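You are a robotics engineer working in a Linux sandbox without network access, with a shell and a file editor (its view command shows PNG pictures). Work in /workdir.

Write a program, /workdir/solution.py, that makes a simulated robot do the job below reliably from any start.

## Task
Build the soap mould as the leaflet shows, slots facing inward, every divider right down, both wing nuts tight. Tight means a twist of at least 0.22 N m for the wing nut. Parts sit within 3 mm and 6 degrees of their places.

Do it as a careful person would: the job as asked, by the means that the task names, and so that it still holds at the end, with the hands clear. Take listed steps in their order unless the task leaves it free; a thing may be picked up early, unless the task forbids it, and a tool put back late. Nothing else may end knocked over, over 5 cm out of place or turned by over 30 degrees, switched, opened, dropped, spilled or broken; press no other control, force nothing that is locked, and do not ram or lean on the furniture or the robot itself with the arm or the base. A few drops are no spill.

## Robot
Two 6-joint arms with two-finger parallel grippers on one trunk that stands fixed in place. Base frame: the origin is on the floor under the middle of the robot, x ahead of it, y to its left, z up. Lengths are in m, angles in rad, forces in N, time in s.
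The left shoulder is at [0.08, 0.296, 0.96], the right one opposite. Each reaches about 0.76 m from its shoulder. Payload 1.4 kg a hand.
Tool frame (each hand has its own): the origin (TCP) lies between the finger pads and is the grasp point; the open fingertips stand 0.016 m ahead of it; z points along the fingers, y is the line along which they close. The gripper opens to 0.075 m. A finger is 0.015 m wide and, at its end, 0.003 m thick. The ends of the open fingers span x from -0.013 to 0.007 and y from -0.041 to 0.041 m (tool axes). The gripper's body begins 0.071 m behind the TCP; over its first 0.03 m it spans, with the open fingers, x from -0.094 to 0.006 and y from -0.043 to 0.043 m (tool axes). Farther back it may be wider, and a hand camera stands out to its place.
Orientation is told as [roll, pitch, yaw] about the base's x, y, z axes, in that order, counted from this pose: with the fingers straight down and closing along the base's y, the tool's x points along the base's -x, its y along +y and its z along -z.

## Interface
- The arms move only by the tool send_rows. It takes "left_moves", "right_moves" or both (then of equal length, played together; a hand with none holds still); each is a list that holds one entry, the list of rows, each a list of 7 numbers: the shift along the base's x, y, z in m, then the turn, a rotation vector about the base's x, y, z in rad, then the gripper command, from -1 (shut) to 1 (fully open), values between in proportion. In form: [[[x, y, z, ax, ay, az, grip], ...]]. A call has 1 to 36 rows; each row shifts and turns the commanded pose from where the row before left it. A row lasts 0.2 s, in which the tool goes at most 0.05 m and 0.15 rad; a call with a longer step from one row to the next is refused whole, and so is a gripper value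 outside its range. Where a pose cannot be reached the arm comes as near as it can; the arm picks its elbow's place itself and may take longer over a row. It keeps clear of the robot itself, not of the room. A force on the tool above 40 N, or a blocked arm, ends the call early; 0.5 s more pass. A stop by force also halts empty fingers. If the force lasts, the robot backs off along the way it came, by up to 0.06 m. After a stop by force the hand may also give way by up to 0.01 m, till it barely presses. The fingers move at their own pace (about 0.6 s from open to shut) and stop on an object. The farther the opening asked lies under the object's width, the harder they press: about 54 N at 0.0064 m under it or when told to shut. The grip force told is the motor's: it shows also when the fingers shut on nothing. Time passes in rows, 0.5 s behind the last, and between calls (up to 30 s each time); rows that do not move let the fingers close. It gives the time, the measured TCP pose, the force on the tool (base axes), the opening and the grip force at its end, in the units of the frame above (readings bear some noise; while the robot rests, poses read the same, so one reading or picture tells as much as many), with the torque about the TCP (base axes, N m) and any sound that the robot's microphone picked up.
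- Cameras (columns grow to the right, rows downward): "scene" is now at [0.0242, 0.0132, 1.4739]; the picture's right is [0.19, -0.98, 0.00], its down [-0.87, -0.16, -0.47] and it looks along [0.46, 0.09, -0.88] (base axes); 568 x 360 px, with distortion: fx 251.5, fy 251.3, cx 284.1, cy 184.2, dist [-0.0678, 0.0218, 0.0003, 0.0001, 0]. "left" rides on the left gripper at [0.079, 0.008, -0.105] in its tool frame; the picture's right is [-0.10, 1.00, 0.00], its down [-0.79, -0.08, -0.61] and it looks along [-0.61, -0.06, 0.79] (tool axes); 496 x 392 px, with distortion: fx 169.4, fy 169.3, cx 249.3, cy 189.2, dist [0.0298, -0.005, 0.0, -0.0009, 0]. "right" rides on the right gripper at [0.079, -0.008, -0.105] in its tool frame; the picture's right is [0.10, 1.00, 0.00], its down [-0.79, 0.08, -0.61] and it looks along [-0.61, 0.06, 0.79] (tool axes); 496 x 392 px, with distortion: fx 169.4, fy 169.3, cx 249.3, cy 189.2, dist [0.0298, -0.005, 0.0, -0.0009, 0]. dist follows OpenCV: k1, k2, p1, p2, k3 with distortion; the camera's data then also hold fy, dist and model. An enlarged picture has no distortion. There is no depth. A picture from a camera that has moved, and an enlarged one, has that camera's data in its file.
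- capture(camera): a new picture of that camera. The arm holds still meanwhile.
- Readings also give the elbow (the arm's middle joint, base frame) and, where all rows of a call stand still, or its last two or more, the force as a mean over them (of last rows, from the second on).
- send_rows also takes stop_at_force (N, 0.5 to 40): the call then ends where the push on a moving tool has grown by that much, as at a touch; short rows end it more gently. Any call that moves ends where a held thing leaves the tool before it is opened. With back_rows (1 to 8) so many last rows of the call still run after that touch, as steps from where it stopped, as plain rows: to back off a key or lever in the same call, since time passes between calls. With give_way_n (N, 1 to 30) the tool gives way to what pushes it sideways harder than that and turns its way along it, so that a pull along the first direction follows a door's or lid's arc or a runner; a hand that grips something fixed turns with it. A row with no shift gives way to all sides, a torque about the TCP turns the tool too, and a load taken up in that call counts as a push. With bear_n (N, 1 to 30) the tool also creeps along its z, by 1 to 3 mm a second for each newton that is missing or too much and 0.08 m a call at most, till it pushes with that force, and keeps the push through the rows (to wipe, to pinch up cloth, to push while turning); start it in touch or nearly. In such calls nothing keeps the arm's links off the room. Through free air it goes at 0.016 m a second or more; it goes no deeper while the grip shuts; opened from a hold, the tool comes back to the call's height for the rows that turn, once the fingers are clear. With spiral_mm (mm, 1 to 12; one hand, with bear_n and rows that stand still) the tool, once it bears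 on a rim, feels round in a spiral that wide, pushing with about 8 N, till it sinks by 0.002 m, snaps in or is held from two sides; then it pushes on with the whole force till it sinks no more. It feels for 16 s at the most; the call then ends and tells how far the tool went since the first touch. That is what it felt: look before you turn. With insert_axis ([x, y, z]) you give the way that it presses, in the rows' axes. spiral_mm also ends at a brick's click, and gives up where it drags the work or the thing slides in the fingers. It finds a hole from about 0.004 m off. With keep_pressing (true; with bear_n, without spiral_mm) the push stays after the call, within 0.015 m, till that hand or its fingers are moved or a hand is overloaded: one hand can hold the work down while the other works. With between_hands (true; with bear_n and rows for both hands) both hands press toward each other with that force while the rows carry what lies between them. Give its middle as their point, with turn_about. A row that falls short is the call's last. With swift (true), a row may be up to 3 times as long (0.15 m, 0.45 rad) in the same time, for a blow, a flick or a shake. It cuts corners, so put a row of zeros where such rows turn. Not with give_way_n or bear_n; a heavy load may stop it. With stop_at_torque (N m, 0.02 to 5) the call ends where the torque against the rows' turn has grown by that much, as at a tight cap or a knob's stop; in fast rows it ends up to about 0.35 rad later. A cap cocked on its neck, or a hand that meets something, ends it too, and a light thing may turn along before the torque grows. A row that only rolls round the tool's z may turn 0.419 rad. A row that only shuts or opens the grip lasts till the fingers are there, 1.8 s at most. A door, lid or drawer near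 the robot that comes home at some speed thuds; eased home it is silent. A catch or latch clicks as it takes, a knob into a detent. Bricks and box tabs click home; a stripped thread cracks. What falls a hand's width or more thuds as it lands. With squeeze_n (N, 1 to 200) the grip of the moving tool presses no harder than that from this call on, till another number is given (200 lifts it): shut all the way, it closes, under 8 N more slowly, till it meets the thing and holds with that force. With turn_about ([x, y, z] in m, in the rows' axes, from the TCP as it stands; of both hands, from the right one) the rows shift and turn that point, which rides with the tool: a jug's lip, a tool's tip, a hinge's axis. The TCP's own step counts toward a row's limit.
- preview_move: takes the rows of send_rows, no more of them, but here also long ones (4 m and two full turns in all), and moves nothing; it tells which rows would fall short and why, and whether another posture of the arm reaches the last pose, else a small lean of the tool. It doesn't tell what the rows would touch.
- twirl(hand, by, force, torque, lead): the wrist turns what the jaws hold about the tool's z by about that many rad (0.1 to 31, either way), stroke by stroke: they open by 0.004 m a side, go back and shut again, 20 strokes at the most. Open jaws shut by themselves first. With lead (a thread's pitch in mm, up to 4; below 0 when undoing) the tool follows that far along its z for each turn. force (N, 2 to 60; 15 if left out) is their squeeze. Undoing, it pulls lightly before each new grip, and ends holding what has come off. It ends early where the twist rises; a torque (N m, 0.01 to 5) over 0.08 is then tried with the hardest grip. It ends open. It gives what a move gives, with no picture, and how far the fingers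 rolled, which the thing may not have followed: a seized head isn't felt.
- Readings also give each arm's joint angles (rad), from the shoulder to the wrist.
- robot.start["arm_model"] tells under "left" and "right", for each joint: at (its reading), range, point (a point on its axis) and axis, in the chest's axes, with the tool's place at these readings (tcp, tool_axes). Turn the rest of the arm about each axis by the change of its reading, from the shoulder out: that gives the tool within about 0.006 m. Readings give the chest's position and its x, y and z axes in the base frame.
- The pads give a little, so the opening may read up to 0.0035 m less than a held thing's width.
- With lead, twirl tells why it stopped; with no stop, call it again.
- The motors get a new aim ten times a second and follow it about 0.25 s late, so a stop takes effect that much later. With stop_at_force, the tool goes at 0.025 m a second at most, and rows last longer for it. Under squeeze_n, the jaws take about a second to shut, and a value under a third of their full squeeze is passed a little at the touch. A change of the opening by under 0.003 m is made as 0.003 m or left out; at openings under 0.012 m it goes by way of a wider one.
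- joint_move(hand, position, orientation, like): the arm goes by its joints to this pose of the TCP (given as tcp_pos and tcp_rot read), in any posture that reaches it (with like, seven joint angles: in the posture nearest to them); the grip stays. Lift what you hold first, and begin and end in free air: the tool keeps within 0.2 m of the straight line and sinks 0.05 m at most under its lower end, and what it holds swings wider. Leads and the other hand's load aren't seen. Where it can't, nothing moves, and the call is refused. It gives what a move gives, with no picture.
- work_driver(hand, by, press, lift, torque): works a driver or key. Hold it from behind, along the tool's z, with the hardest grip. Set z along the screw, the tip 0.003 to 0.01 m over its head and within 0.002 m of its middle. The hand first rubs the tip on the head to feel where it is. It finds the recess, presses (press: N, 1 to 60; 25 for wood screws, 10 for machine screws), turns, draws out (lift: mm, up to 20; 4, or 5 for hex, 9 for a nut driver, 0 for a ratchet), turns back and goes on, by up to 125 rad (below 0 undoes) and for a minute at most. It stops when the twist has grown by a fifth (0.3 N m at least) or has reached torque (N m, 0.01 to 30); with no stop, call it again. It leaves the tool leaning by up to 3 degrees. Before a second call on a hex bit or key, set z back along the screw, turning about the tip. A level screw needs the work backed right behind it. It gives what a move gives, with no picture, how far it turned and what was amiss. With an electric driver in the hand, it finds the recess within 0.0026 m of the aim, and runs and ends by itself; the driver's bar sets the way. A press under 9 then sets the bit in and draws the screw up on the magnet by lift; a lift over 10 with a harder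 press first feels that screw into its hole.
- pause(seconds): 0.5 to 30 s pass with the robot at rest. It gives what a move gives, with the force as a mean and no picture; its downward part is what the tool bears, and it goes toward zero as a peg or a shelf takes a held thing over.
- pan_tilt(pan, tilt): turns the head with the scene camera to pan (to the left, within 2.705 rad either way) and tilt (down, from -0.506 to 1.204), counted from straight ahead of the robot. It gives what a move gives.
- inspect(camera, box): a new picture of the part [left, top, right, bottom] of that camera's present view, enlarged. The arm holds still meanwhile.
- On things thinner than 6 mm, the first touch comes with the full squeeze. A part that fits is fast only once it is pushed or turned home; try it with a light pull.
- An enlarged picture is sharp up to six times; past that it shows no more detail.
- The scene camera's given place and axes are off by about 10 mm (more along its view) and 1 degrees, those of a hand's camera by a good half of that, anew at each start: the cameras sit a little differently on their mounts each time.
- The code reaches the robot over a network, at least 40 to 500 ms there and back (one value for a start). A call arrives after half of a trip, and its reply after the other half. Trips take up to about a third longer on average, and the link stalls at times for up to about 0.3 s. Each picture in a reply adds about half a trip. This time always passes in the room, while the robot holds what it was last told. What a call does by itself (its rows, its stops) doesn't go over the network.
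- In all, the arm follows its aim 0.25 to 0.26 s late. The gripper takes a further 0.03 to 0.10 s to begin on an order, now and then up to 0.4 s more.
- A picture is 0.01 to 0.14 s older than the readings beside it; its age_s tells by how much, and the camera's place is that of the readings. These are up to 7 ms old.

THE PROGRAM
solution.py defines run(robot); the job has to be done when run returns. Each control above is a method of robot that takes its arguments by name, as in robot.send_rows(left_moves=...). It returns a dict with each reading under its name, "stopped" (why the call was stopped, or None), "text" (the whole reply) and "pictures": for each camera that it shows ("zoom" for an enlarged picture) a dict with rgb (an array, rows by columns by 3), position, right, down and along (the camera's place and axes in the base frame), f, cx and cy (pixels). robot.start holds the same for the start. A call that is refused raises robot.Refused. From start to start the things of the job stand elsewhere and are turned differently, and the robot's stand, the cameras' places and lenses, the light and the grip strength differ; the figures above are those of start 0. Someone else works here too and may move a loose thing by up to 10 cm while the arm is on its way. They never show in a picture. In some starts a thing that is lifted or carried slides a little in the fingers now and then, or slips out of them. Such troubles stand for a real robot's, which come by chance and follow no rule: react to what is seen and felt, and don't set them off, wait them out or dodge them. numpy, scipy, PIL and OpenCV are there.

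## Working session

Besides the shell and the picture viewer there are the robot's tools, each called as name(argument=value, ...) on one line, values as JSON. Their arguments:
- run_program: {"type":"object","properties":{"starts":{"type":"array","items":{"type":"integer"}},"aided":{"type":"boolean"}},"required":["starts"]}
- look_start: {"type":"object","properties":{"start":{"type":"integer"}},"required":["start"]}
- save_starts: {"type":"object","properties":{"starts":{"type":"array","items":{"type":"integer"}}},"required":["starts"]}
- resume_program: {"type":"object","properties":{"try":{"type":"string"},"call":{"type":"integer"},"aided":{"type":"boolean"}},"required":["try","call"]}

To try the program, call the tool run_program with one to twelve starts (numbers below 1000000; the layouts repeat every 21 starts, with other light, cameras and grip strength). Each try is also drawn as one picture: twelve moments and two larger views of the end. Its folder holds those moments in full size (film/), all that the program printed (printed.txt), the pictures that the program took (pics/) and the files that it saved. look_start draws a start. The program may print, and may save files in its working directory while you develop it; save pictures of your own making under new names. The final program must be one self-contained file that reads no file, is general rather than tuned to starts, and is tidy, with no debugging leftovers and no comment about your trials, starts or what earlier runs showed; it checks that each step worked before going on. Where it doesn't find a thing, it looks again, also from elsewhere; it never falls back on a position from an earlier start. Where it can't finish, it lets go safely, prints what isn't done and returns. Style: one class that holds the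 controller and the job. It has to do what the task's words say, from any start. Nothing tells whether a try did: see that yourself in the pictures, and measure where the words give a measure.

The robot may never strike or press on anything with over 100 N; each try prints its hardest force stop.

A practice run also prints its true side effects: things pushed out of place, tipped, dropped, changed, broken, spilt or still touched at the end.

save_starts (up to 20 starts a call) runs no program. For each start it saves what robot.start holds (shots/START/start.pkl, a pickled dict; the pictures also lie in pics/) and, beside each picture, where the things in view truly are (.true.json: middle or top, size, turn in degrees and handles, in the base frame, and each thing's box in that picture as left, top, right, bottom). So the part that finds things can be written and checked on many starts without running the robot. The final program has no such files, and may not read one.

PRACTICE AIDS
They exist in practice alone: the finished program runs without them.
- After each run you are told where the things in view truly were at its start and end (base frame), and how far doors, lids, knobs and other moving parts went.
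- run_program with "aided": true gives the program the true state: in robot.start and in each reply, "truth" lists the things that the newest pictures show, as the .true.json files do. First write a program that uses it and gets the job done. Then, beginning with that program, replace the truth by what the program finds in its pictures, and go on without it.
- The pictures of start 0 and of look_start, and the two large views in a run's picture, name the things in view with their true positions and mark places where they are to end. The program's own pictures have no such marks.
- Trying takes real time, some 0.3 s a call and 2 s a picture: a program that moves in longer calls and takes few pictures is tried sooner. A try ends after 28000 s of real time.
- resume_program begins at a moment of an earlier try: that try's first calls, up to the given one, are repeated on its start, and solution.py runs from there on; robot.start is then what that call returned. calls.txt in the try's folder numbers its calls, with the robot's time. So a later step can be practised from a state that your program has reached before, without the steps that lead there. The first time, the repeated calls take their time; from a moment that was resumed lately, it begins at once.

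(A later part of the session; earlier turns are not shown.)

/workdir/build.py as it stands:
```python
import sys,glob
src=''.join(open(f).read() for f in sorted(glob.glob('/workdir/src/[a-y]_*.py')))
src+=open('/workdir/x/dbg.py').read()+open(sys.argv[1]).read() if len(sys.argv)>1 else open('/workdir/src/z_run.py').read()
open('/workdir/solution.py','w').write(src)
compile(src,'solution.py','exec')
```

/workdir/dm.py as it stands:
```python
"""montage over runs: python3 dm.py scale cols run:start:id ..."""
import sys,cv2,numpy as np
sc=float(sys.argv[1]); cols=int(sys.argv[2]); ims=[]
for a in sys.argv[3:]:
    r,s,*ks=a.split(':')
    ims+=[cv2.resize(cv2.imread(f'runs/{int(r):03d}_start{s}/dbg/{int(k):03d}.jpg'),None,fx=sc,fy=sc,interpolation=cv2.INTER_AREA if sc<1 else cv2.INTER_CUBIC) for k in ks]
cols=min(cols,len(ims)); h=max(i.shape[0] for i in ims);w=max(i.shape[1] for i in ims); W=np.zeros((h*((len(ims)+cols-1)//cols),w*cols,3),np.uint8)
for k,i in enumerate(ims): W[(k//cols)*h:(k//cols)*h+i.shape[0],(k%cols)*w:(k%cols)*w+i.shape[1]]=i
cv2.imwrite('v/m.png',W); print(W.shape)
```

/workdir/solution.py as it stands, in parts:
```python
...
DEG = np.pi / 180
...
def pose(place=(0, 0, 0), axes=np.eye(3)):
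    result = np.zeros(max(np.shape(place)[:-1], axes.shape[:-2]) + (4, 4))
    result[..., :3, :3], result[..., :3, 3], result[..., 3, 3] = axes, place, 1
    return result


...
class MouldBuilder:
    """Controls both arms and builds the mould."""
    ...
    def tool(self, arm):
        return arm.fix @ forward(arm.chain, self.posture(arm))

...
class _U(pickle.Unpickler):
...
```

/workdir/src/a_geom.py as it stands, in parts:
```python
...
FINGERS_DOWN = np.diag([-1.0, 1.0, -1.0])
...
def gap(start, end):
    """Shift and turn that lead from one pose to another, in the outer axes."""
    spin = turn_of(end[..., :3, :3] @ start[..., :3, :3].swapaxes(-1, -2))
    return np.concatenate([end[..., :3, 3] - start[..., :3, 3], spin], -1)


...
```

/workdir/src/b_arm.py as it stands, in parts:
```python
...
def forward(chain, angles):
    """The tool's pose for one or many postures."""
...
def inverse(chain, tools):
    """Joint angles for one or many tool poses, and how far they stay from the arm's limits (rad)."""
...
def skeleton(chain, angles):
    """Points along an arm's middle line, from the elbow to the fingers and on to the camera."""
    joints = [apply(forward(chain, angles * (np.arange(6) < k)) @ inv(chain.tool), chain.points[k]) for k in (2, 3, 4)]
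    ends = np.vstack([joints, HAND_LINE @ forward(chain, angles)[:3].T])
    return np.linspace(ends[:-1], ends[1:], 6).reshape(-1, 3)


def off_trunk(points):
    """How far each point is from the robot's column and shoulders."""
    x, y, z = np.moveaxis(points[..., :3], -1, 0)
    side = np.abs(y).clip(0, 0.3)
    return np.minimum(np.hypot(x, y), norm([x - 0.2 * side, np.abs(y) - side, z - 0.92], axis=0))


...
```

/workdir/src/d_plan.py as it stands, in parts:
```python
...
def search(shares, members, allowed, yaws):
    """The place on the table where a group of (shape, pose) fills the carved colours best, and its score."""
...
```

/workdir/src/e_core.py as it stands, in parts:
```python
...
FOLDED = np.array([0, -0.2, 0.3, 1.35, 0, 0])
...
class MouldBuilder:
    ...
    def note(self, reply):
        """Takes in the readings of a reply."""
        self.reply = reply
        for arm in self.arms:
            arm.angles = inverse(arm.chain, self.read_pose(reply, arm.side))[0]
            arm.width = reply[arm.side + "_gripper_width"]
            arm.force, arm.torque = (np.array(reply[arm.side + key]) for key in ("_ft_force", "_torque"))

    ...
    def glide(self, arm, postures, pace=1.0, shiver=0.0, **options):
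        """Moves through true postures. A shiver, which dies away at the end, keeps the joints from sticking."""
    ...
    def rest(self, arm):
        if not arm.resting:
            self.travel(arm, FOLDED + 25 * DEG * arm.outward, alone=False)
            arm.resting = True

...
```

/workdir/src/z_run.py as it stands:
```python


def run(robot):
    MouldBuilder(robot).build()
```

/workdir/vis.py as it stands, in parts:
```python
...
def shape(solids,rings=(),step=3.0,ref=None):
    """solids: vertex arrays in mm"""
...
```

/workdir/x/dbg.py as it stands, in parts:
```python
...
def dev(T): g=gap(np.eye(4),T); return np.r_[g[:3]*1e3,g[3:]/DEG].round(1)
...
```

View /workdir/v/m.png

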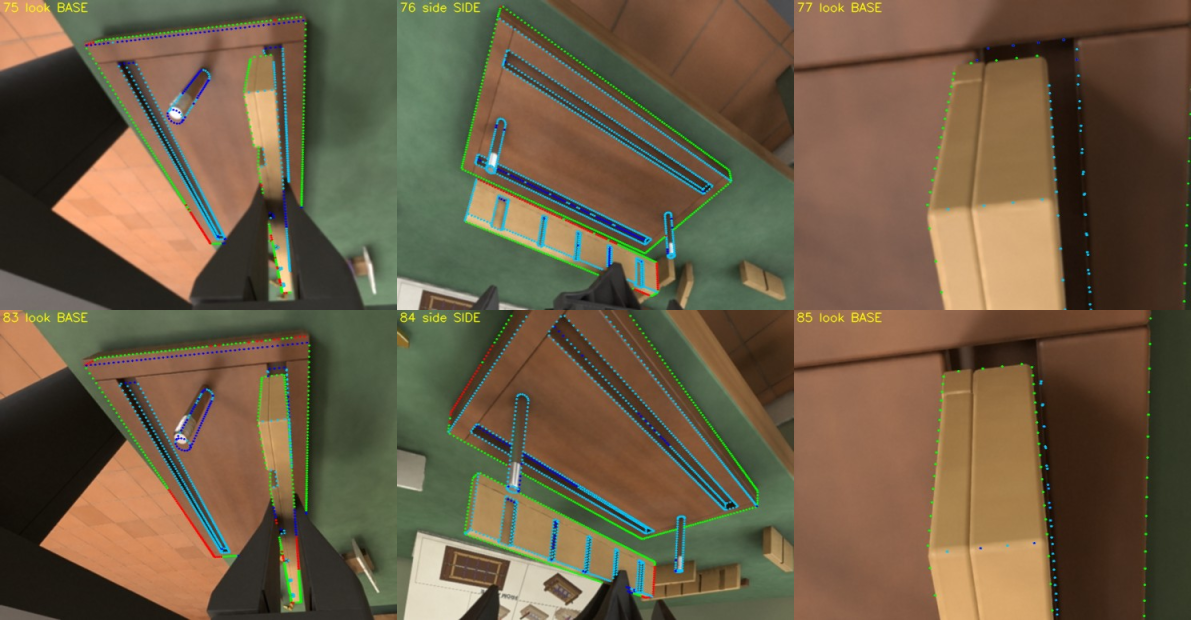

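```bash
cd /workdir && grep -n -B7 "slipped out" runs/035_start1/printed.txt runs/035_start5/printed.txt runs/035_start6/printed.txt | cut -d/ -f3- | cut -c13-150 | grep -v scores; sed -n '284,285p' runs/035_start5/calls.txt | cut -c1-300;  awk '/saved wing nut call 735/{f=1} f' runs/035_start8/printed.txt | grep -v LAG | sed -E 's/( [01]\.[0-9]+\/[0-9]+){8}//' | sed -n '14,34p' | cut -c1-190
```

```text
464-#189 examine r NUT z6.0 0.76/157 shift [-0.2  0.2 -0.6] fix [-0.9  0.  -0. ]
465-plan wing nut [2.05] right slop (0, 0) tip [ 0.   11.76 19.63] tilt [32, -38] to [ 360.   -540.    742.84] 120
466-#190 look r NUT z6.0 0.80/158 shift [ 1.   0.6 -0.4] fix [-3.1  0.1  0.1]
467-#191 look r NUT z5.9 0.79/163 shift [-0.1  0.6 -0. ] fix [ 1.  -0.1 -0. ]
468-  approach miss [ 0.7  0.   1.7 -0.1 -0.2 -0.1] [-0.4  0.2  4.4]
469-  width 0.0368 0.037
470-  LAG call 734 right [0. 0. 0.] q [-36.   3.  55.   1. -20.  37.] stopped in row 6 (right hand): the held thing left the tool; the com
471:Setback: the wing nut slipped out of the jaws.

143-#55 examine l SIDE z2.2 0.95/302 shift [ 0.  -0.1  0. ] fix [ 0.2 -0.2 -0. ]
144-plan long side [0.89] left slop (0, 0) tip [56.79 -0.   45.93] tilt [10, 10] to [399.83 -62.75 754.  ] 89
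145-#56 look l SIDE z1.8 0.91/190 shift [ 0.4 -2.4 -0.3] fix [-0.4  0.2 -0. ]
146-#57 look l SIDE z1.9 0.96/189 shift [-0.4 -0.3  0.1] fix [ 1.3 -0.2 -0.3]
147-  approach miss [-0.2 -0.9 -0.4  0.   0.1 -0.1] [-0.7  0.5  1.1]
148-  width 0.0114 0.012
149-  LAG call 284 left [0. 0. 0.] q [-14.  20.  22.  46.   7. -86.] stopped in row 6 (left hand): the held thing left the tool; the comma
150:Setback: the long side slipped out of the jaws.

51-#21 look r NUT z6.0 0.69/144 shift [-1.4 -0.7 -0.2] fix [-0.9  0.  -0. ]
52-plan wing nut [2.76] right slop (0, 0) tip [ 0.   11.76 19.63] tilt [31, -38] to [ 420.   -480.    742.84] 150
53-#22 look r NUT z5.9 0.81/159 shift [ 1.2  0.5 -0.3] fix [ 2.4 -0.1 -0.1]
54-#23 look r NUT z6.0 0.86/155 shift [ 0.  -0.6 -0.1] fix [ 0.8 -0.  -0. ]
55-  approach miss [-0.2  0.6  2.2  0.  -0.2  0.2] [ 1.7 -0.1  0.9]
56-  width 0.0369 0.037
57-  LAG call 144 right [0. 0. 0.] q [-22.  26.  28.  15. -23.  33.] stopped in row 6 (right hand): the held thing left the tool; the comm
58:Setback: the wing nut slipped out of the jaws.
284 509.9 s send_rows
285 511.1 s send_rows
#191 look r NUT z6.0 0.69/144 shift [-1.2  1.6  0.2] fix [ 0.3 -0.  -0.1]
plan wing nut [  inf 10.09] right slop (0, 0) tip [ 0.    6.64 25.22] tilt [35, 35] to [330. 240. 740.] 120
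#192 look r NUT z6.0 0.77/153 shift [-0.5 -0.5 -0.2] fix [ 0.5 -0.  -0.1]
#193 look r NUT z6.0 0.79/156 shift [0.  0.6 0.2] fix [ 0.4  0.  -0.1]
  approach miss [ 1.4  0.5  2.9 -0.1 -0.2 -0.2] [ 0.9 -0.8  1.9]
  width 0.0369 0.037
#194 load r NUT z6.0 0.75/148 shift [0. 0. 0.] fix [0. 0. 0.] held [-0.4  0.4 -0.3  0.8  0.9 -0.5]
#195 load r NUT z6.0 0.69/138 shift [0. 0. 0.] fix [0. 0. 0.] held [ 0.1  0.4  0.1  0.8 -0.4 -0.1]
  put [ 1.9 -5.1  4.8 -1.2 -0.5 -0.2] [-0.9 -1.8  1.6]
#196 look r NUT z6.1 0.71/152 shift [-0.5 -0.1 -0.1] fix [-6.6 -0.1  0.1]
plan wing nut [4.97 7.68] left slop (0, 0) tip [-1.   0.  18.5] tilt [0, 0] to [360.49 119.51 812.  ] 149
#197 look l NUT z5.9 0.60/130 shift [ 1.  -1.5  1.3] fix [-1.8  0.1 -0. ]
#198 look l NUT z6.0 0.59/131 shift [-1.4  1.2  0. ] fix [-0.6 -0.  -0.1]
  approach miss [-0.8  1.2 -0.5 -0.3 -0.2  0. ] [ 1.6 -0.4 -1.5]
  width 0.0137 0.015
#199 load l NUT z6.0 0.70/115 shift [0. 0. 0.] fix [0. 0. 0.] held [ 1.7  0.   2.7  0.4 -1.   0.2]
#200 load l NUT z6.0 0.80/128 shift [0. 0. 0.] fix [0. 0. 0.] held [-1.2  0.1  1.8  0.3  0.3 -0.1]
#201 look l BASE z1.5 1.00/223 0.77/123 0.00/0 0.00/0 0.81/115 shift [-0.2 -0.3  0.3] fix [-0.2  0.2  0. ] held [-0.5 -0.2 -0.1  0.1 -0.  -0.2]
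#202 look l BASE z5.9 0.98/245 0.95/124 0.00/0 0.00/0 0.80/252 shift [ 0.7  0.9 -0. ] fix [1.5 0.1 0.1] held [ 0.4  0.2  0.1 -0.1 -0.   0.3]
  from [-0.8 -0.5 23.9 -0.4  0.3 -0.1]
#203 load l NUT z5.9 0.70/123 shift [0. 0. 0.] fix [0. 0. 0.] held [-0.9  0.   1.1 -0.1  0.8  0.1]
```

```bash
cd /workdir && python3 dm.py 0.8 3 35:8:198:199:202; grep -E "load . NUT|  from|saved wing" runs/035_start1/printed.txt runs/035_start2/printed.txt | cut -d: -f2- | sed 's/shift.*held/held/' | tail -n +22 | head -40 | cut -c1-100
```

```text
(310, 1191, 3)
  from [-1.1 -2.4 20.7 -0.5  0.5  0. ]
#173 load r NUT z5.9 0.60/108 held [ 0.1 -0.  -0.1 -0.1  0.2  0.1]
  from [-1.2 -1.8 20.1 -0.7  0.2  0.1]
#175 load r NUT z5.9 0.71/116 held [-0.2  0.   0.3  0.2  0.1  0.2]
  from [-0.8 -1.4 20.3 -0.4  0.4 -0.3]
#177 load r NUT z5.9 0.67/116 held [ 0.3  0.  -0.6 -0.2  0.4 -0. ]
  from [-0.4 -1.5 20.1 -0.4  0.4  0.2]
#179 load r NUT z5.9 0.62/117 held [-0.   0.  -0.   0.5  0.3  0.4]
  from [-1.4 -0.4 19.9 -0.1  0.4 -0. ]
#181 load r NUT z5.9 0.63/116 held [-0.   0.  -0.   0.1  0.4 -0. ]
  from [-1.2  0.7 19.8 -0.2  0.4  0. ]
#183 load r NUT z5.9 0.59/113 held [ 0.   0.  -0.1 -0.1  0.4 -0. ]
#184 load r NUT z6.0 0.67/125 held [-0.  -0.   0.  -0.2  0.3 -0.1]
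#198 load r NUT z5.9 0.72/109 held [-0.6  0.  -0.4  0.7  0.1 -0.9]
#199 load r NUT z6.0 0.75/106 held [-0.1  0.1 -0.2 -0.   0.2 -0. ]
#203 load r NUT z6.0 0.82/123 held [-1.   0.5 -0.6  0.5  0.1  0.1]
#204 load r NUT z5.9 0.83/132 held [-0.1 -0.4 -0.2 -1.3  0.1 -0.1]
#208 load r NUT z5.9 0.92/135 held [-0.2 -0.  -0.1  0.7 -2.1  0.2]
#209 load r NUT z5.9 0.97/137 held [ 0.1  0.1 -0.   0.1 -0.1 -0.1]
#213 load r NUT z6.0 0.62/114 held [ 0.8  0.9  0.4  0.4 -0.4  0.7]
#214 load r NUT z5.9 0.80/129 held [-0.1  0.1 -0.2  0.6  0.6  0.9]
  from [ 0.4 -0.6 20.5 -0.2  0.2 -0.1]
#217 load r NUT z5.9 0.63/112 held [ 0.  -0.  -0.   0.1 -0.  -0.1]
  from [-0.3 -1.  19.9 -0.1  0.2 -0. ]
#219 load r NUT z5.9 0.64/114 held [-0.1 -0.   0.  -0.   0.1 -0. ]
  from [-0.7 -1.7 20.3 -0.5  0.2  0. ]
#221 load r NUT z5.9 0.66/120 held [-0.   0.  -0.1  0.   0.2  0. ]
  from [-0.8 -1.6 20.1 -0.4  0.4  0. ]
== saved wing nut call 1030 t 2308.8
#242 load r NUT z6.0 0.83/152 held [ 0.8 -0.1 -0.7 -0.7 -1.1  0.3]
#243 load r NUT z6.0 0.84/155 held [-0.1 -0.2  0.1 -0.5  0.2 -0.1]
#247 load l NUT z5.7 0.84/123 held [-0.3  0.1  0.1  0.9  1.5 -0.2]
#248 load l NUT z5.8 0.88/123 held [-0.4 -0.   0.6  0.1  0.1  0.1]
  from [-0.1 -0.3 22.2 -0.4  0.2  0. ]
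#251 load l NUT z5.8 0.84/122 held [-0.1  0.  -0.1  0.   0.6 -0. ]
  from [-0.9 -1.2 22.1 -0.4  0.4 -0.1]
#253 load l NUT z5.8 0.83/123 held [-0.2 -0.   0.1 -0.1  0.4  0.1]
  from [-1.8 -2.3 22.2 -0.8  0.4 -0. ]
#255 load l NUT z5.8 0.82/117 held [-0.2 -0.   0.3 -0.   0.1 -0. ]
  from [-2.1 -2.5 22.4 -0.7  0.7 -0. ]
```

View /workdir/v/m.png

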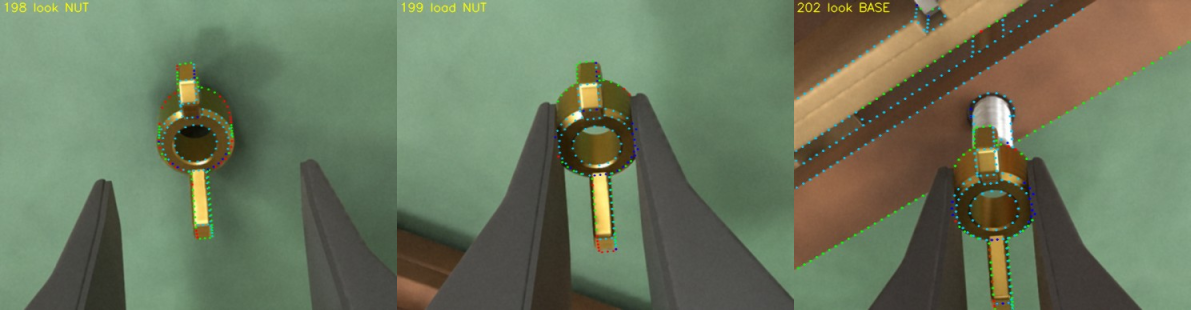

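```bash
cd /workdir && python3 dm.py 0.7 3 35:3:191:192:198; for s in "2 217 326" "3 200 292" "3 438 527"; do set -- $s; echo == $s; awk "/saved.* call $2 /{f=1} /call $3 /{f=0} f" runs/035_start$1/printed.txt | grep -E "^  (at|from|watch)|^plan|LAG" | cut -c1-110 | head -12; done
```

```text
(272, 1041, 3)
== 2 217 326
plan long side [0.8] left slop (0, 0) tip [-54.   0.  46.] tilt [0, 0] to [296.44   7.48 754.  ] -90
  watch 7 43 47 [ 0.34 -0.36  0.97]
  from [-0.  -0.2 10.8 -0.   0.  -0. ]
  at [ 0.5 -0.8  4.2 -0.3 -1.6  0. ] [ 0.   0.  -0.3]
  from [ 0.9 -0.1  9.5  0.2 -0.1 -0.1]
  at [ 0.8 -0.1  5.8 -0.  -1.2  0. ] [ 1.  -1.7  0.1]
  from [ 0.6 -0.  10.1  0.1 -0.1  0.1]
  at [ 2.  -0.3  6.1 -0.2 -1.3  0.1] [0.2 1.5 1.7]
  from [ 0.1  0.5  9.6  0.1 -0.1  0.1]
  at [ 2.1 -0.5  5.9 -0.3 -0.8  0.1] [-1.1  0.8  1.2]
  from [ 0.7 -0.3  8.8 -0.  -0.1 -0.1]
  at [ 1.7 -0.2  5.3  0.2 -1.   0.1] [-1.8  2.2  2.9]
== 3 200 292
plan long side [0.8] left slop (0, 0) tip [-54.   0.  46.] tilt [0, 0] to [308.67 -15.68 754.  ] -89
  watch 7 53 72 [ 0.24 -0.38  0.97]
  from [ 0.7  0.2 10.1 -0.  -0.1 -0. ]
  at [0.8 1.6 8.8 1.  0.2 0.3] [ 0.9 -1.3  4.8]
  from [-0.2  0.2  9.7  0.1  0.1 -0.2]
  at [1.1 2.  7.6 1.  0.8 0.4] [ 0.2 -1.2  3.5]
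  from [ 0.   0.1 10.1 -0.2 -0.  -0. ]
  at [-0.6  1.6  7.8  0.9  0.3  0.4] [-2.4  0.5  2.8]
  from [-0.3  0.1  9.7 -0.   0.   0.1]
  at [-0.5  1.7  9.5  1.6  0.1  0.3] [-1.9  0.6  3.2]
  from [ 0.4 -0.5 10.6 -0.1  0.1  0. ]
  at [-0.2  1.2  7.1  1.1  1.   0.2] [-1.3 -0.2  4.5]
== 3 438 527
plan short end [4.75 8.29] left slop (0, 0) tip [-29.06   0.    38.22] tilt [38, 38] to [ 367.65 -104.5   762.
  watch 2 91 123 [ 0.19 -0.44  0.99]
  from [-0.5 -0.1 41.   0.2  0.3  0.1]
  at [ 3.6 -1.6 39.5  0.1 -1.   0.4] [-1.2  2.1  1.2]
  from [-0.  -0.2 41.7 -0.1  0.1  0.1]
  at [ 5.5 -2.8 38.9 -0.1 -1.4  0.3] [-0.3 -0.4  1.3]
  from [-0.1 -0.2 41.   0.   0.1 -0.1]
  at [ 5.5 -0.5 39.3  0.1 -1.3  0.5] [-0.9  3.5  0.1]
  from [ 0.3  0.7 42.1  0.1  0.  -0.1]
  at [ 0.2  0.3 29.8  0.8 -0.3 -0.1] [-0.5  0.6 -0.3]
  LAG call 490 left [0. 0. 0.] q [-66.  43.  -5.  29.  33. -59.] None (row 4: the arm would meet the robot's b
  at [-0.8  0.  14.7  1.5 -0.1 -0. ] [ 3.  -6.7 -1.6]
```

View /workdir/v/m.png

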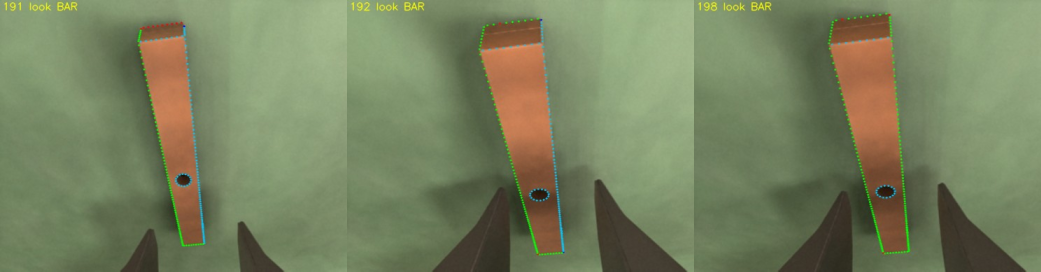

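```bash
cd /workdir && awk "/saved.* call 200 /{f=1} /call 292 /{f=0} f" runs/035_start3/printed.txt | grep -E "^#|^  at" | cut -c1-150 | sed -n '6,17p;30,33p'; python3 dm.py 0.9 3 35:3:44:46:47
```

```text
#41 load l SIDE z1.5 0.61/128 shift [0. 0. 0.] fix [0. 0. 0.] held [-1.9 -0.5 -0.3 -0.1  0.3 -0.1]
#42 look l BASE z1.3 0.83/574 0.40/107 shift [-0.9  1.8  0. ] fix [-1.8  0.1  0.2] held [-0.1  0.   0.  -0.  -0.   0. ]
#43 side r SIDE z3.2 0.95/922 0.52/147 shift [0. 0. 0.] fix [0. 0. 0.]
#44 look l BASE z6.0 0.96/511 0.51/172 shift [1.7 0.8 0.3] fix [ 1.9  0.  -0. ] held [-0.9 -0.1  0.  -0.3  0.  -0.3]
#45 side r SIDE z3.5 0.91/795 0.61/150 shift [0. 0. 0.] fix [0. 0. 0.]
  at [0.8 1.6 8.8 1.  0.2 0.3] [ 0.9 -1.3  4.8]
#46 look l BASE z6.1 0.93/453 0.53/163 shift [-0.3  0.1 -0.2] fix [ 0.  -0.1 -0.1] held [-0.4 -0.4  0.  -0.6  0.  -0.2]
#47 side r SIDE z3.5 0.90/793 0.60/157 shift [0. 0. 0.] fix [0. 0. 0.]
  at [1.1 2.  7.6 1.  0.8 0.4] [ 0.2 -1.2  3.5]
#48 look l BASE z6.0 0.88/482 0.53/169 shift [-0.2  0.1  0.1] fix [-0.5 -0.1  0.2] held [-0.5 -0.3  0.  -0.4  0.  -0.3]
#49 side r SIDE z3.5 0.87/795 0.62/163 shift [0. 0. 0.] fix [0. 0. 0.]
  at [-0.6  1.6  7.8  0.9  0.3  0.4] [-2.4  0.5  2.8]
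#58 look l BASE z6.1 0.89/460 0.46/157 shift [-0.4  0.1 -0. ] fix [-0.1 -0.   0. ] held [-0.2 -0.2  0.  -0.6 -0.  -0.1]
#59 side r SIDE z3.5 0.85/774 0.63/164 shift [0. 0. 0.] fix [0. 0. 0.]
  at [-0.   0.9  7.8  1.4  0.8  0.2] [-1.3 -0.3  2.6]
#60 look l BASE z6.0 0.90/416 0.45/168 shift [-0.4 -0.5 -0.1] fix [0.2 0.  0. ] held [-0.9 -0.3  0.  -0.9 -0.  -0.3]
(349, 1338, 3)
```

View /workdir/v/m.png

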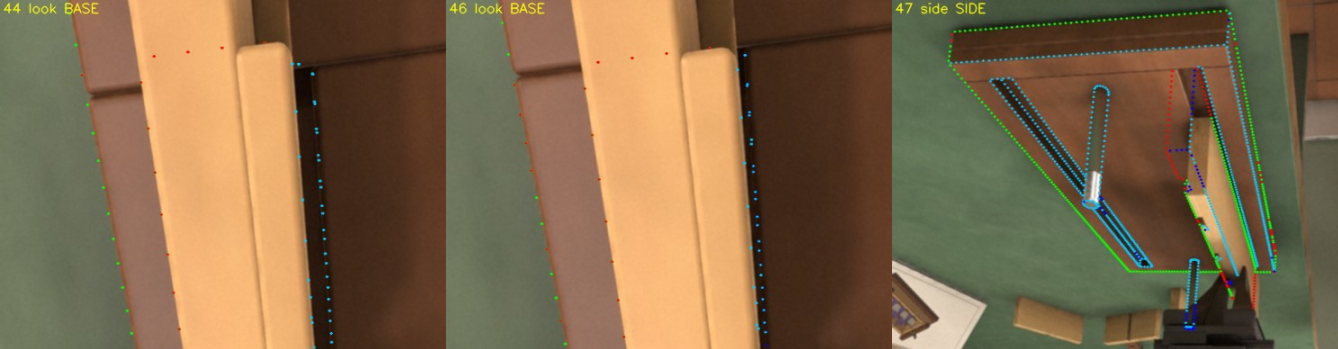

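```bash
cd /workdir && awk "/saved.* call 200 /{f=1} /call 292 /{f=0} f" runs/035_start3/printed.txt | cut -c1-130 | sed -n '2,11p'; python3 dm.py 0.6 4 35:3:37:38:39:40
```

```text
  scores [ 108.71  100.57  -50.14  -51.   -106.92 -119.09]
#36 examine l SIDE z2.2 0.73/284 shift [-0.7 -9.4 -1.5] fix [-0.3  0.1 -0.4]
  scores [109.96 101.3   99.83  95.45]
#37 examine l SIDE z2.3 0.73/283 shift [ 0.   0.1 -0. ] fix [ 0.3  0.  -0.1]
plan long side [0.8] left slop (0, 0) tip [-54.   0.  46.] tilt [0, 0] to [308.67 -15.68 754.  ] -89
#38 look l SIDE z1.7 0.81/217 shift [ 1.6 -0.4 -0. ] fix [-3.3 -0.1 -0.3]
#39 look l SIDE z1.7 0.88/229 shift [-0.5 -0.4  0. ] fix [-0.1  0.  -0.1]
  approach miss [-0.1 -0.1 -0.2 -0.1 -0.  -0.1] [1.  0.1 0.1]
  width 0.0116 0.012
#40 load l SIDE z1.5 0.68/140 shift [0. 0. 0.] fix [0. 0. 0.] held [-0.5  0.  -1.  -0.2 -0.9  0.3]
(233, 1192, 3)
```

View /workdir/v/m.png

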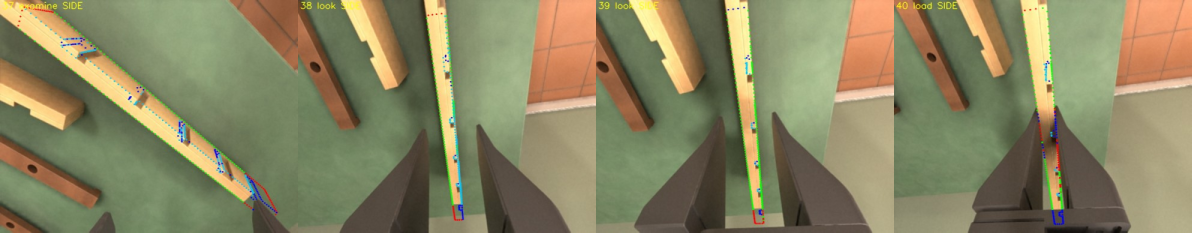

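```bash
cd /workdir && cat > st.py <<'EOF'
"""load a saved state offline: m=load(run,start,call)"""
import solution as S, numpy as np
from solution import *
def load(run,start,call):
    m=MouldBuilder.__new__(MouldBuilder); d,_=S._U(open(f'/workdir/runs/{run:03d}_start{start}/state{call}.pkl','rb')).load(); vars(m).update(d); return m
EOF
OMP_NUM_THREADS=1 python3 - <<'EOF'
from st import *
m=load(35,3,749); a=m.arms[0]
print('q',a.angles/DEG,'aim',a.aim/DEG,'sag',a.sag/DEG); print(a.chain.limits.T/DEG)
print(m.tool(a)[:3,3], [ (p.shape.name,p.pose[:2,3].round(3)) for p in m.parts if not p.on])
for st,c in ((1,679),(1,1161),(8,883),(3,704),(2,986)):
    m=load(35,st,c); print(st,[ (a.sag/DEG).round(1) for a in m.arms])
EOF
sed -n '740,749p' runs/035_start3/calls.txt
```

```text
q [ 12.99  58.83 -24.12  44.04  17.43 -62.83] aim [ 13.88  61.11 -28.12  46.94  17.65 -61.36] sag [ 0.85  2.37 -3.    2.93  0.29  1.42]
[[-171.04  -87.05  -89.38  -84.27  -87.04 -117.87]
 [ 149.96  118.95   83.62   91.73   88.96  118.13]]
[0.54 0.44 0.76] [('leaflet', array([0.83, 0.09])), ('base', array([ 0.36, -0.01])), ('divider block', array([ 0.54, -0.25])), ('clamp bar', array([0.54, 0.45])), ('wing nut', array([ 0.35, -0.3 ])), ('wing nut', array([ 0.39, -0.39]))]
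1 [array([-0. , -0.2,  0.4, -0.3,  0.1,  0.1]), array([0.1, 3. , 1.8, 0.4, 3. , 0.2])]
1 [array([-0. ,  3. ,  3. ,  0.8,  3. ,  0.8]), array([ 0. , -0.1, -0.1,  0.1, -0.1,  0.5])]
8 [array([-0.4,  3. ,  3. , -2.4,  3. , -0.4]), array([-0.2, -0.2,  0. ,  0.1,  0. ,  0. ])]
3 [array([ 0.8,  2.3, -3. ,  3. ,  0.2,  1.3]), array([-0.1,  0.1,  0.1, -0.3,  0.1, -0.2])]
2 [array([ 0.3, -1.6,  1.2,  0. , -0.3,  0.1]), array([ 0.1,  0.2, -0.6,  0.6, -0.2,  0.6])]
740 1174.9 s inspect
741 1175.2 s inspect
742 1179.0 s send_rows
743 1179.0 s inspect
744 1181.3 s send_rows
745 1183.2 s send_rows
746 1185.0 s send_rows
747 1185.1 s inspect
748 1187.0 s send_rows
749 1188.8 s send_rows
```

```bash
cd /workdir && cat > x/e10.py <<'EOF'
def run(robot):
    m=MouldBuilder(robot); L,R=m.arms; rng=np.random.default_rng(0); out=[]
    for a in m.arms: m.rest(a)
    def probe(n,lo,hi,tag):
        k=0
        while k<n:
            q=rng.uniform(lo,hi)*DEG; T=forward(L.chain,q)
            if inverse(L.chain,T)[1]<0.05 or T[2,3]<0.74 or abs(inverse(L.chain,T)[0]-q).max()>1e-3: continue
            k+=1
            path=np.linspace(L.aim,q,37); tools=forward(L.chain,path)
            rows=np.c_[gap(tools[:-1],tools[1:]),np.ones(36)]
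            try: r=robot.preview_move(left_moves=[rows.tolist()])
            except robot.Refused as e: print(e); continue
            out.append((tag,path,R.angles.copy(),r['text']))
    probe(260,(-110,-30,-40,-30,-70,-115),(-10,70,80,88,70,115),'body')
    for q in ((40,20,20,50,0,0),(50,10,30,0,-40,60),(30,0,30,60,0,-90)):
        m.glide(R,np.array(q)*DEG)
        probe(80,(-70,-10,-20,-30,-70,-115),(-20,50,50,88,70,115),'arm')
    pickle.dump((out,L.chain,R.chain),open('probe.pkl','wb'))
    m.glide(R,FOLDED+25*DEG*R.outward)
    # does joint_move set the commanded pose?
    T=forward(L.chain,L.aim+np.array([1,1,-1,1,1,1])*DEG)
    r=robot.joint_move(hand='left',position=T[:3,3].tolist(),orientation=Rotation.from_matrix(T[:3,:3]@FINGERS_DOWN).as_euler('xyz').tolist(),like=list(m.reply['left_joint angles']))
    m.note(r); print(r['time'],dev(inv(T)@m.tool(L)),r['text'][:150])
EOF
python3 build.py x/e10.py
```

```text
(no output)
```

run_program(starts=[0], aided=true)

```text
start 0: the program ran to its end; ended at 118 s after 507 calls; force stops 0; side effects: none; picture: runs/036_start0/film.png
truly, at the start (base frame, m): mould base middle [0.509, 0.13, 0.784], turned -90.0 degrees; long mould side middle [0.327, 0.382, 0.764], turned 92.0 degrees; short mould end middle [0.462, 0.316, 0.76], turned -31.0 degrees; clamp bar middle [0.351, 0.126, 0.748], turned 139.0 degrees; long mould side middle [0.65, 0.533, 0.764], turned 178.0 degrees; short mould end middle [0.625, 0.277, 0.76], turned -76.0 degrees; clamp bar middle [0.539, 0.411, 0.748], turned 6.0 degrees; long divider middle [0.584, -0.161, 0.764], turned -58.0 degrees; cross divider middle [0.498, -0.215, 0.773], turned -58.0 degrees; cross divider middle [0.526, -0.197, 0.773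], turned -58.0 degrees; cross divider middle [0.555, -0.179, 0.773], turned -58.0 degrees; wing nut middle [0.384, 0.007, 0.747], turned 160.0 degrees; wing nut middle [0.429, -0.157, 0.747], turned -32.0 degrees; divider block middle [0.541, -0.188, 0.747], turned -58.0 degrees
truly, at the end (base frame, m): mould base middle [0.509, 0.13, 0.784], turned -90.0 degrees; long mould side middle [0.327, 0.382, 0.764], turned 92.0 degrees; short mould end middle [0.462, 0.316, 0.76], turned -31.0 degrees; clamp bar middle [0.351, 0.126, 0.748], turned 139.0 degrees; long mould side middle [0.65, 0.533, 0.764], turned 178.0 degrees; short mould end middle [0.625, 0.277, 0.76], turned -76.0 degrees; clamp bar middle [0.539, 0.411, 0.748], turned 6.0 degrees; long divider middle [0.584, -0.161, 0.764], turned -58.0 degrees; cross divider middle [0.498, -0.215, 0.773], turned -58.0 degrees; cross divider middle [0.526, -0.197, 0.773], turned -58.0 degrees; cross divider middle [0.555, -0.179, 0.773], turned -58.0 degrees; wing nut middle [0.384, 0.007, 0.747], turned 160.0 degrees; wing nut middle [0.429, -0.157, 0.747], turned -32.0 degrees; divider block middle [0.541, -0.188, 0.747], turned -58.0 degrees
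117.8 [ 0.9 -1.6  0.8  0.2 -0.2 -0.1] time: 117.8
left_tcp_pos: [0.2407, 0.3905, 1.0103]
left_tcp_rot: [0.016, -0.107, 0.438]
left_ft_force: [-1.9, -1.4, -1.1]
left_torque: [0.01, -0.06, 0
```

```bash
cd /workdir && cat > /tmp/a.py <<'EOF'
from st import *
import pickle,re,collections
out,LC,RC=pickle.load(open('runs/036_start0/probe.pkl','rb'))
print(out[0][3][:400]); 
print(collections.Counter((o[0],re.sub(r'[-\d.]+','#',o[3])[:110]) for o in out).most_common(12))
EOF
PYTHONPATH=. python3 /tmp/a.py | cut -c1-1800
```

```text
Traceback (most recent call last):
  File "/tmp/a.py", line 1, in <module>
    from st import *
  File "/workdir/st.py", line 2, in <module>
    import solution as S, numpy as np
  File "/workdir/solution.py", line 7, in <module>
    import cv2
ModuleNotFoundError: No module named 'cv2'
```

```bash
cd /workdir && echo $PYTHONPATH; PYTHONPATH=$PYTHONPATH:. python3 /tmp/a.py | cut -c1-1800
```

```text
every row is in reach
[(('body', 'every row is in reach'), 145), (('arm', 'every row is in reach'), 133), (('arm', 'left hand would fall short: row #, #, #, #, #, #, #, #, #, # (row #: the arm would meet the other arm; short b'), 11), (('arm', 'left hand would fall short: row #, #, #, #, #, # (row #: the arm would meet the other arm; short by # m and # '), 10), (('body', 'left hand would fall short: row #, #, #, #, #, #, #, #, #, #, #, #, #, #, # (row #: the arm would meet the rob'), 9), (('arm', 'left hand would fall short: row #, #, #, #, # (row #: the arm would meet the other arm; short by # m and # rad'), 9), (('body', "left hand would fall short: row # (row #: the arm would meet the robot's body; short by # m and # rad; no clea"), 8), (('body', "left hand would fall short: row #, #, #, #, #, #, #, #, #, #, #, #, # (row #: the arm would meet the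 robot's b"), 8), (('arm', 'left hand would fall short: row #, #, #, #, #, #, #, # (row #: the arm would meet the other arm; short by # m '), 8), (('arm', 'left hand would fall short: row #, #, #, #, #, #, # (row #: the arm would meet the other arm; short by # m and'), 8), (('arm', 'left hand would fall short: row #, #, #, #, #, #, #, #, #, #, # (row #: the arm would meet the other arm; shor'), 8), (('body', "left hand would fall short: row #, #, #, #, # (row #: the arm would meet the robot's body; short by # m and # "), 7)]
```

```bash
cd /workdir && cat > /tmp/a.py <<'EOF'
from st import *
import pickle,re,collections
out,LC,RC=pickle.load(open('runs/036_start0/probe.pkl','rb'))
print(collections.Counter(re.findall(r'\(row \d+: ([^;]*)',o[3])[0] for o in out if 'short' in o[3]))
B=[];A=[];free=[];freeA=[]
for tag,path,qr,t in out:
    m=re.search(r'\(row (\d+): ([^;]*)',t)
    if not m:
        (free if tag=='body' else freeA).append((path[-1],qr)); continue
    k=int(m[1]); q=(path[k]+path[k-1])/2
    (B if 'body' in m[2] else A if 'other' in m[2] else []).append((q,qr))
def near(q):
    s=skeleton(LC,q); d=off_trunk(s); return d.min(),d.argmin(),s[d.argmin()]
rows=sorted([(near(q),q) for q,_ in B],key=lambda r:-r[0][0])
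for (d,i,p),q in rows[:14]+rows[14::9]: print(round(d,3),i//5,i%5,p,(q/DEG).round())
print('free',np.sort([near(q)[0] for q,_ in free])[:12]*1e3)
print('arm',np.sort([cdist(skeleton(LC,q),skeleton(RC,r)).min() for q,r in A])[::-1][[0,1,2,3,4,5,10,20,40,60,80,-1]]*1e3)
print('arm free',np.sort([cdist(skeleton(LC,q),skeleton(RC,r)).min() for q,r in freeA])[:12]*1e3)
EOF
python3 /tmp/a.py
```

```text
Counter({"the arm would meet the robot's body": 125, 'the arm would meet the other arm': 97})
0.224 0 3 [0.24 0.13 0.87] [-47.  27.  32.  54.   8.  80.]
0.207 4 3 [0.21 0.06 0.87] [-36.  12.  41.  38. -54.  80.]
0.199 0 4 [0.2  0.16 0.82] [-27.  19.  38.  57. -36.  86.]
0.194 0 4 [0.19 0.04 0.86] [-61.  31.   6.  69. -11.  39.]
0.18 4 4 [0.23 0.29 0.88] [-23.  14.  41.  54. -25.  65.]
0.178 5 4 [0.19 0.09 0.87] [-58.   3.  51.  -4.  42. -29.]
0.178 5 4 [0.2  0.12 0.91] [-61.  -0.  46.   9. -13.  25.]
0.176 5 4 [0.18 0.12 0.85] [ -40.   36.   24.   80.   39. -100.]
0.176 4 4 [0.2  0.14 0.95] [-24.  39.  31.  54. -68. -15.]
0.175 5 4 [0.19 0.16 0.84] [-33.  16.  46.  33.  39. -61.]
0.169 5 4 [0.17 0.01 0.86] [ -51.   15.   47.   27.   17. -106.]
0.168 0 0 [0.15 0.07 1.09] [-68.  60. -34.  67. -12.  75.]
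0.165 0 3 [0.19 0.14 0.94] [-43.  -2.  47.  53. -20. 105.]
0.163 0 1 [0.15 0.06 1.09] [-69.   6.  41.  14.   4.  31.]
0.161 1 4 [0.19 0.18 0.89] [-17.  32.  28.  72. -20. -28.]
0.15 5 4 [0.17 0.2  0.85] [-15.   6.  59.  39.  32. -76.]
0.135 0 4 [0.14 0.13 0.85] [-55.  39.  15.  81. -21.  47.]
0.124 2 3 [ 0.14 -0.09  0.92] [-73.  32.  -1.  57. -24.  60.]
0.116 0 4 [0.14 0.15 0.89] [-15.   5.  53.  62. -32. -73.]
0.11 5 4 [0.11 0.05 0.88] [-58.  23.  35.  19.  -6. -41.]
0.104 0 2 [ 0.14 -0.16  0.92] [-81.  51.  -2.  12.  54.  94.]
0.098 5 4 [0.11 0.06 0.91] [-52.  22.  39.  23. -18. -46.]
0.086 0 4 [0.1  0.07 0.91] [-42.  26.  35.  76. -46. -79.]
0.076 5 4 [0.11 0.22 0.95] [-33.  19.  44.  66.  31. -42.]
0.054 5 4 [-0.02 -0.05  1.02] [-89.   7.  13.  40.  21. -67.]
0.034 4 0 [0.03 0.01 1.26] [-96.  15. -15.  84.  50.  96.]
0.004 3 3 [ 0.   -0.    0.94] [-99. -16.  54.  14.   8. -95.]
free [ 6.59  8.27 36.94 40.66 41.56 41.73 46.03 52.61 62.58 63.03 69.2  73.89]
arm [180.02 165.48 160.07 158.34 155.45 153.73 139.69 124.72 103.11  83.86  48.41   3.57]
arm free [12.52 36.63 51.65 54.07 57.64 64.85 71.66 73.38 82.84 86.97 91.38 98.48]
```

```bash
cd /workdir && cat >> /tmp/a.py <<'EOF'
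print()
rows=sorted([(near(q),q) for q,_ in free],key=lambda r:r[0][0])
for (d,i,p),q in rows[:5]: print(round(d,3),i//5,i%5,p,(q/DEG).round())
import matplotlib; matplotlib.use('agg'); import matplotlib.pyplot as P
EOF
python3 /tmp/a.py 2>&1 | tail -8 | cut -c1-150
cat > /tmp/b.py <<'EOF'
from st import *
import pickle,re
out,LC,RC=pickle.load(open('runs/036_start0/probe.pkl','rb'))
Q=[];Y=[]
for tag,path,qr,t in out:
    if tag!='body': continue
    m=re.search(r'short: row ([\d, ]*) \(',t); bad=[int(x) for x in m[1].split(',')] if m else []
    k=bad[0] if bad else 37
    for j in range(1,min(k+1,37)): Q.append(path[j]); Y.append(j==k)
Q=np.array(Q);Y=np.array(Y); S=np.array([skeleton(LC,q) for q in Q]); d=off_trunk(S).min(1)
for lo,hi in zip((0,.08,.1,.12,.14,.16,.175,.19,.21),(.08,.1,.12,.14,.16,.175,.19,.21,.3)):
    k=(d>=lo)&(d<hi); print(lo,k.sum(),Y[k].sum())
pickle.dump((Q,Y,S),open('/tmp/q.pkl','wb'))
img=np.full((500,1000,3),255,np.uint8)
for s,y in list(zip(S[~Y],Y[~Y]))+list(zip(S[Y],Y[Y])):
    for p in (s[[off_trunk(s).argmin()]] if y else s[::1]):
        c=(0,0,255) if y else (150,150,150)
        cv2.circle(img,(int(250-p[1]*700),int(400-p[0]*1000)),3 if y else 1,c,-1); 
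        if abs(p[1])<0.15: cv2.circle(img,(int(600+p[0]*1000),int(480-(p[2]-0.7)*750)),3 if y else 1,c,-1)
cv2.line(img,(0,400),(500,400),(0,0,0));cv2.line(img,(250,0),(250,500),(0,0,0));cv2.line(img,(600,0),(600,500),(0,0,0)); cv2.imwrite('v/m.png',img)
EOF
python3 /tmp/b.py
```

```text
0.037 0 4 [0.05 0.09 0.91] [-60.  14.  32.  70. -29. -53.]
0.041 0 4 [ 0.04 -0.01  0.93] [-93.  19.   3.  68.  -4.  13.]
0.042 0 3 [0.01 0.15 0.96] [-96.   1.  46.  76. -22. -60.]
Traceback (most recent call last):
  File "/tmp/a.py", line 22, in <module>
    import matplotlib; matplotlib.use('agg'); import matplotlib.pyplot as P
    ^^^^^^^^^^^^^^^^^
ModuleNotFoundError: No module named 'matplotlib'
0 192 35
0.08 134 22
0.1 201 22
0.12 292 14
0.14 389 13
0.16 398 4
0.175 534 4
0.19 1296 1
0.21 3945 0
```

```bash
cd /workdir && ls runs/036_start0/film | head -3; python3 -c "
import cv2,glob,numpy as np
a=cv2.imread(sorted(glob.glob('runs/036_start0/film/*'))[0]); b=cv2.imread('v/m.png'); h=380
cv2.imwrite('v/m.png',np.hstack([cv2.resize(a,None,fx=h/a.shape[0],fy=h/a.shape[0],interpolation=cv2.INTER_AREA),cv2.resize(b,None,fx=h/500,fy=h/500,interpolation=cv2.INTER_AREA)]))"
```

```text
00_0s.png
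01_10s.png
02_20s.png
```

View /workdir/v/m.png

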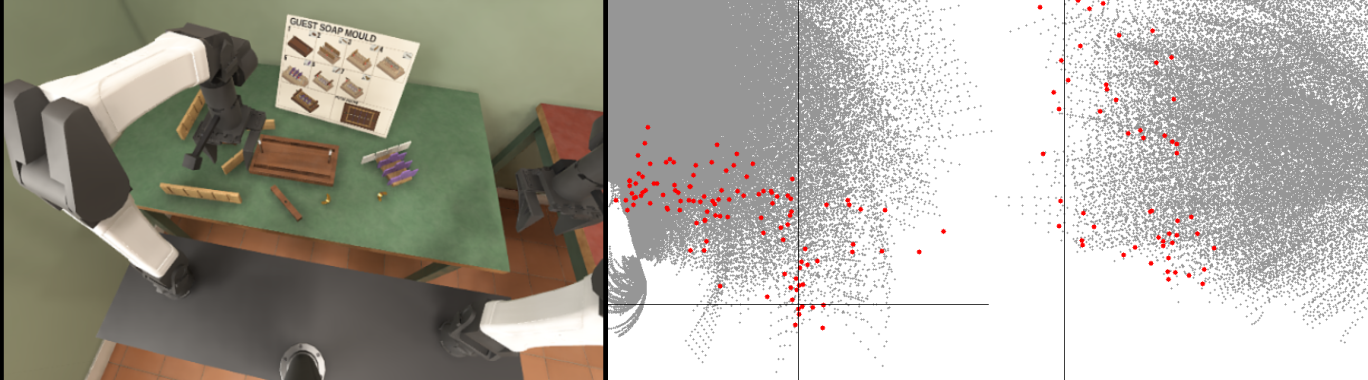

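```bash
cd /workdir && cat > /tmp/b.py <<'EOF'
from st import *
import pickle,re
from scipy.optimize import minimize
Q,Y,S=pickle.load(open('/tmp/q.pkl','rb')); k=off_trunk(S).min(1)<0.25; Q,Y,S=Q[k],Y[k],S[k]
print(pickle.load(open('runs/036_start0/probe.pkl','rb'))[1].points)
def feats(xf,zt,zb):
    x,y,z=np.moveaxis(S,-1,0)
    plate=np.hypot((x-xf).clip(0),np.maximum(z-zt,zb-z).clip(0)); mast=np.hypot(x,y); own=np.hypot(np.hypot(x-0.07,y-0.296),(z-0.96).clip(0))
    return plate,mast,own
idx=lambda step,seg: step*5+seg
groups=dict(fore=[idx(s,0) for s in range(6)],wrist=[idx(s,g) for s in range(6) for g in (1,2)],tcp=[idx(5,3)],cam=[idx(5,4)])
for xf,zt in ((0.12,0.89),(0.14,0.89),(0.16,0.89),(0.14,0.87)):
    F=feats(xf,zt,zt-0.03); print(xf,zt)
    thr={}
    for n,f in zip(('plate','mast','own'),F):
        for g,i in groups.items(): thr[n,g]=f[:,i].min(1)
    # smallest value among free poses = largest radius that is consistent
    lim={k:np.sort(v[~Y])[2] for k,v in thr.items()}
    print({k[0][0]+k[1]:round(float(v),3) for k,v in lim.items()})
    slack=np.min([thr[k]-lim[k] for k in thr],0); print(' unexplained',np.sort(slack[Y])[::-1][:12]*1e3)
EOF
python3 /tmp/b.py
```

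```text
[[0.06 0.3  0.92]
 [0.08 0.3  0.96]
 [0.08 0.3  1.22]
 [0.33 0.3  1.28]
 [0.4  0.3  1.28]
 [0.4  0.3  1.28]]
0.12 0.89
{'pfore': 0.099, 'pwrist': 0.048, 'ptcp': 0.001, 'pcam': 0.009, 'mfore': 0.044, 'mwrist': 0.046, 'mtcp': 0.024, 'mcam': 0.012, 'ofore': 0.136, 'owrist': 0.134, 'otcp': 0.077, 'ocam': 0.072}
 unexplained [117.95 104.72 102.83  78.29  78.23  75.92  74.28  73.85  73.71  72.72  66.02  65.04]
0.14 0.89
{'pfore': 0.091, 'pwrist': 0.038, 'ptcp': 0.0, 'pcam': 0.0, 'mfore': 0.044, 'mwrist': 0.046, 'mtcp': 0.024, 'mcam': 0.012, 'ofore': 0.136, 'owrist': 0.134, 'otcp': 0.077, 'ocam': 0.072}
 unexplained [117.95 104.72 102.83  78.29  73.85  72.72  69.15  67.71  64.66  64.54  61.6   61.51]
0.16 0.89
{'pfore': 0.084, 'pwrist': 0.021, 'ptcp': 0.0, 'pcam': 0.0, 'mfore': 0.044, 'mwrist': 0.046, 'mtcp': 0.024, 'mcam': 0.012, 'ofore': 0.136, 'owrist': 0.134, 'otcp': 0.077, 'ocam': 0.072}
 unexplained [117.95 104.72 102.83  78.29  73.85  72.72  64.54  57.12  56.97  56.73  53.35  46.36]
0.14 0.87
{'pfore': 0.11, 'pwrist': 0.049, 'ptcp': 0.011, 'pcam': 0.011, 'mfore': 0.044, 'mwrist': 0.046, 'mtcp': 0.024, 'mcam': 0.012, 'ofore': 0.136, 'owrist': 0.134, 'otcp': 0.077, 'ocam': 0.072}
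 unexplained [117.95 104.72 102.83  78.29  73.85  72.72  70.19  64.54  58.56  53.91  52.98  49.59]
```

```bash
cd /workdir && cat > /tmp/b.py <<'EOF'
from st import *
import pickle,re
from scipy.optimize import minimize
Q,Y,S=pickle.load(open('/tmp/q.pkl','rb')); k=off_trunk(S).min(1)<0.25; Q,Y,S=Q[k],Y[k],S[k]
x,y,z=np.moveaxis(S,-1,0); step,seg=np.divmod(np.arange(30),5); t=step/5
def slack(p,parts=False):
    xf,zt,xm,rm,ro,r0,r1,r2,r3,r4,r5,zo=p
    R=np.array([r0,r1,r2,r3,r4,r5]); rad=R[seg]*(1-t)+R[seg+1]*t
    a,b=x-xf,np.maximum(z-zt,zt-0.04-z)
    plate=np.hypot(a.clip(0),b.clip(0))+np.minimum(np.maximum(a,b),0); mast=np.hypot(x-xm,y)-rm; own=np.hypot(np.hypot(x-0.06,y-0.296),(z-zo).clip(0))-ro
    d=np.array([plate,mast,own])-rad
    return d.min(2) if parts else d.min((0,2))
def loss(p,w):
    s=slack(p)/w; return (np.log1p(np.logaddexp(0,np.where(Y,s,-s)))*np.where(Y,3,1)).sum()+((p[5:11]-0.04)**2).sum()*3000
best=None
for xm in (0,-0.06):
    p=np.array([0.13,0.88,xm,0.04,0.07,.04,.04,.04,.05,.01,.04,0.96])
    for w in (0.01,0.004): p=minimize(loss,p,args=(w,),method='L-BFGS-B').x
    s=slack(p); print(round(loss(p,0.004)),(p*1e3).round(),'\n blocked',np.sort(s[Y])[::-1][[0,1,2,3,5,10,20,50]]*1e3,'free',np.sort(s[~Y])[[0,1,2,5,10,20,50]]*1e3, np.bincount(slack(p,True).argmin(0)[Y]))
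for i in np.flatnonzero(Y)[np.argsort(-s[Y])[:6]]: print((Q[i]/DEG).round(),slack(p,True)[:,i]*1e3)
EOF
OMP_NUM_THREADS=1 python3 /tmp/b.py
```

```text
330 [152. 843. -15.  -9.  52.  49.  70.  37.  91.  41.  27. 954.] 
 blocked [129.73 108.29 107.73  84.18  75.5   32.06   8.37  -4.77] free [-40.26 -34.61 -32.34 -25.76 -18.94 -12.7   -3.47] [74 27 14]
326 [ 150.  841. -102.   70.   48.   53.   56.   36.   93.   43.   31.  966.] 
 blocked [132.91 119.83  97.13  97.01  89.78  16.41   5.66  -5.27] free [-62.69 -54.12 -45.98 -41.94 -29.21 -14.74  -3.84] [75 27 13]
[-70.  40. -32.  -4. -30.  76.] [248.09 132.91 170.28]
[-73.  24. -25.   1. -50.  13.] [272.08 119.83 165.52]
[-78.  29. -30.   6.  -9. -23.] [259.26  97.13 166.94]
[-73.  17. -14.  12. -39. -50.] [286.61  97.01 163.57]
[-79.  41. -32.  41. -38.  55.] [108.05  93.4  170.28]
[-79.  19. -27.  32. -10. -77.] [309.46  89.78 163.91]
```

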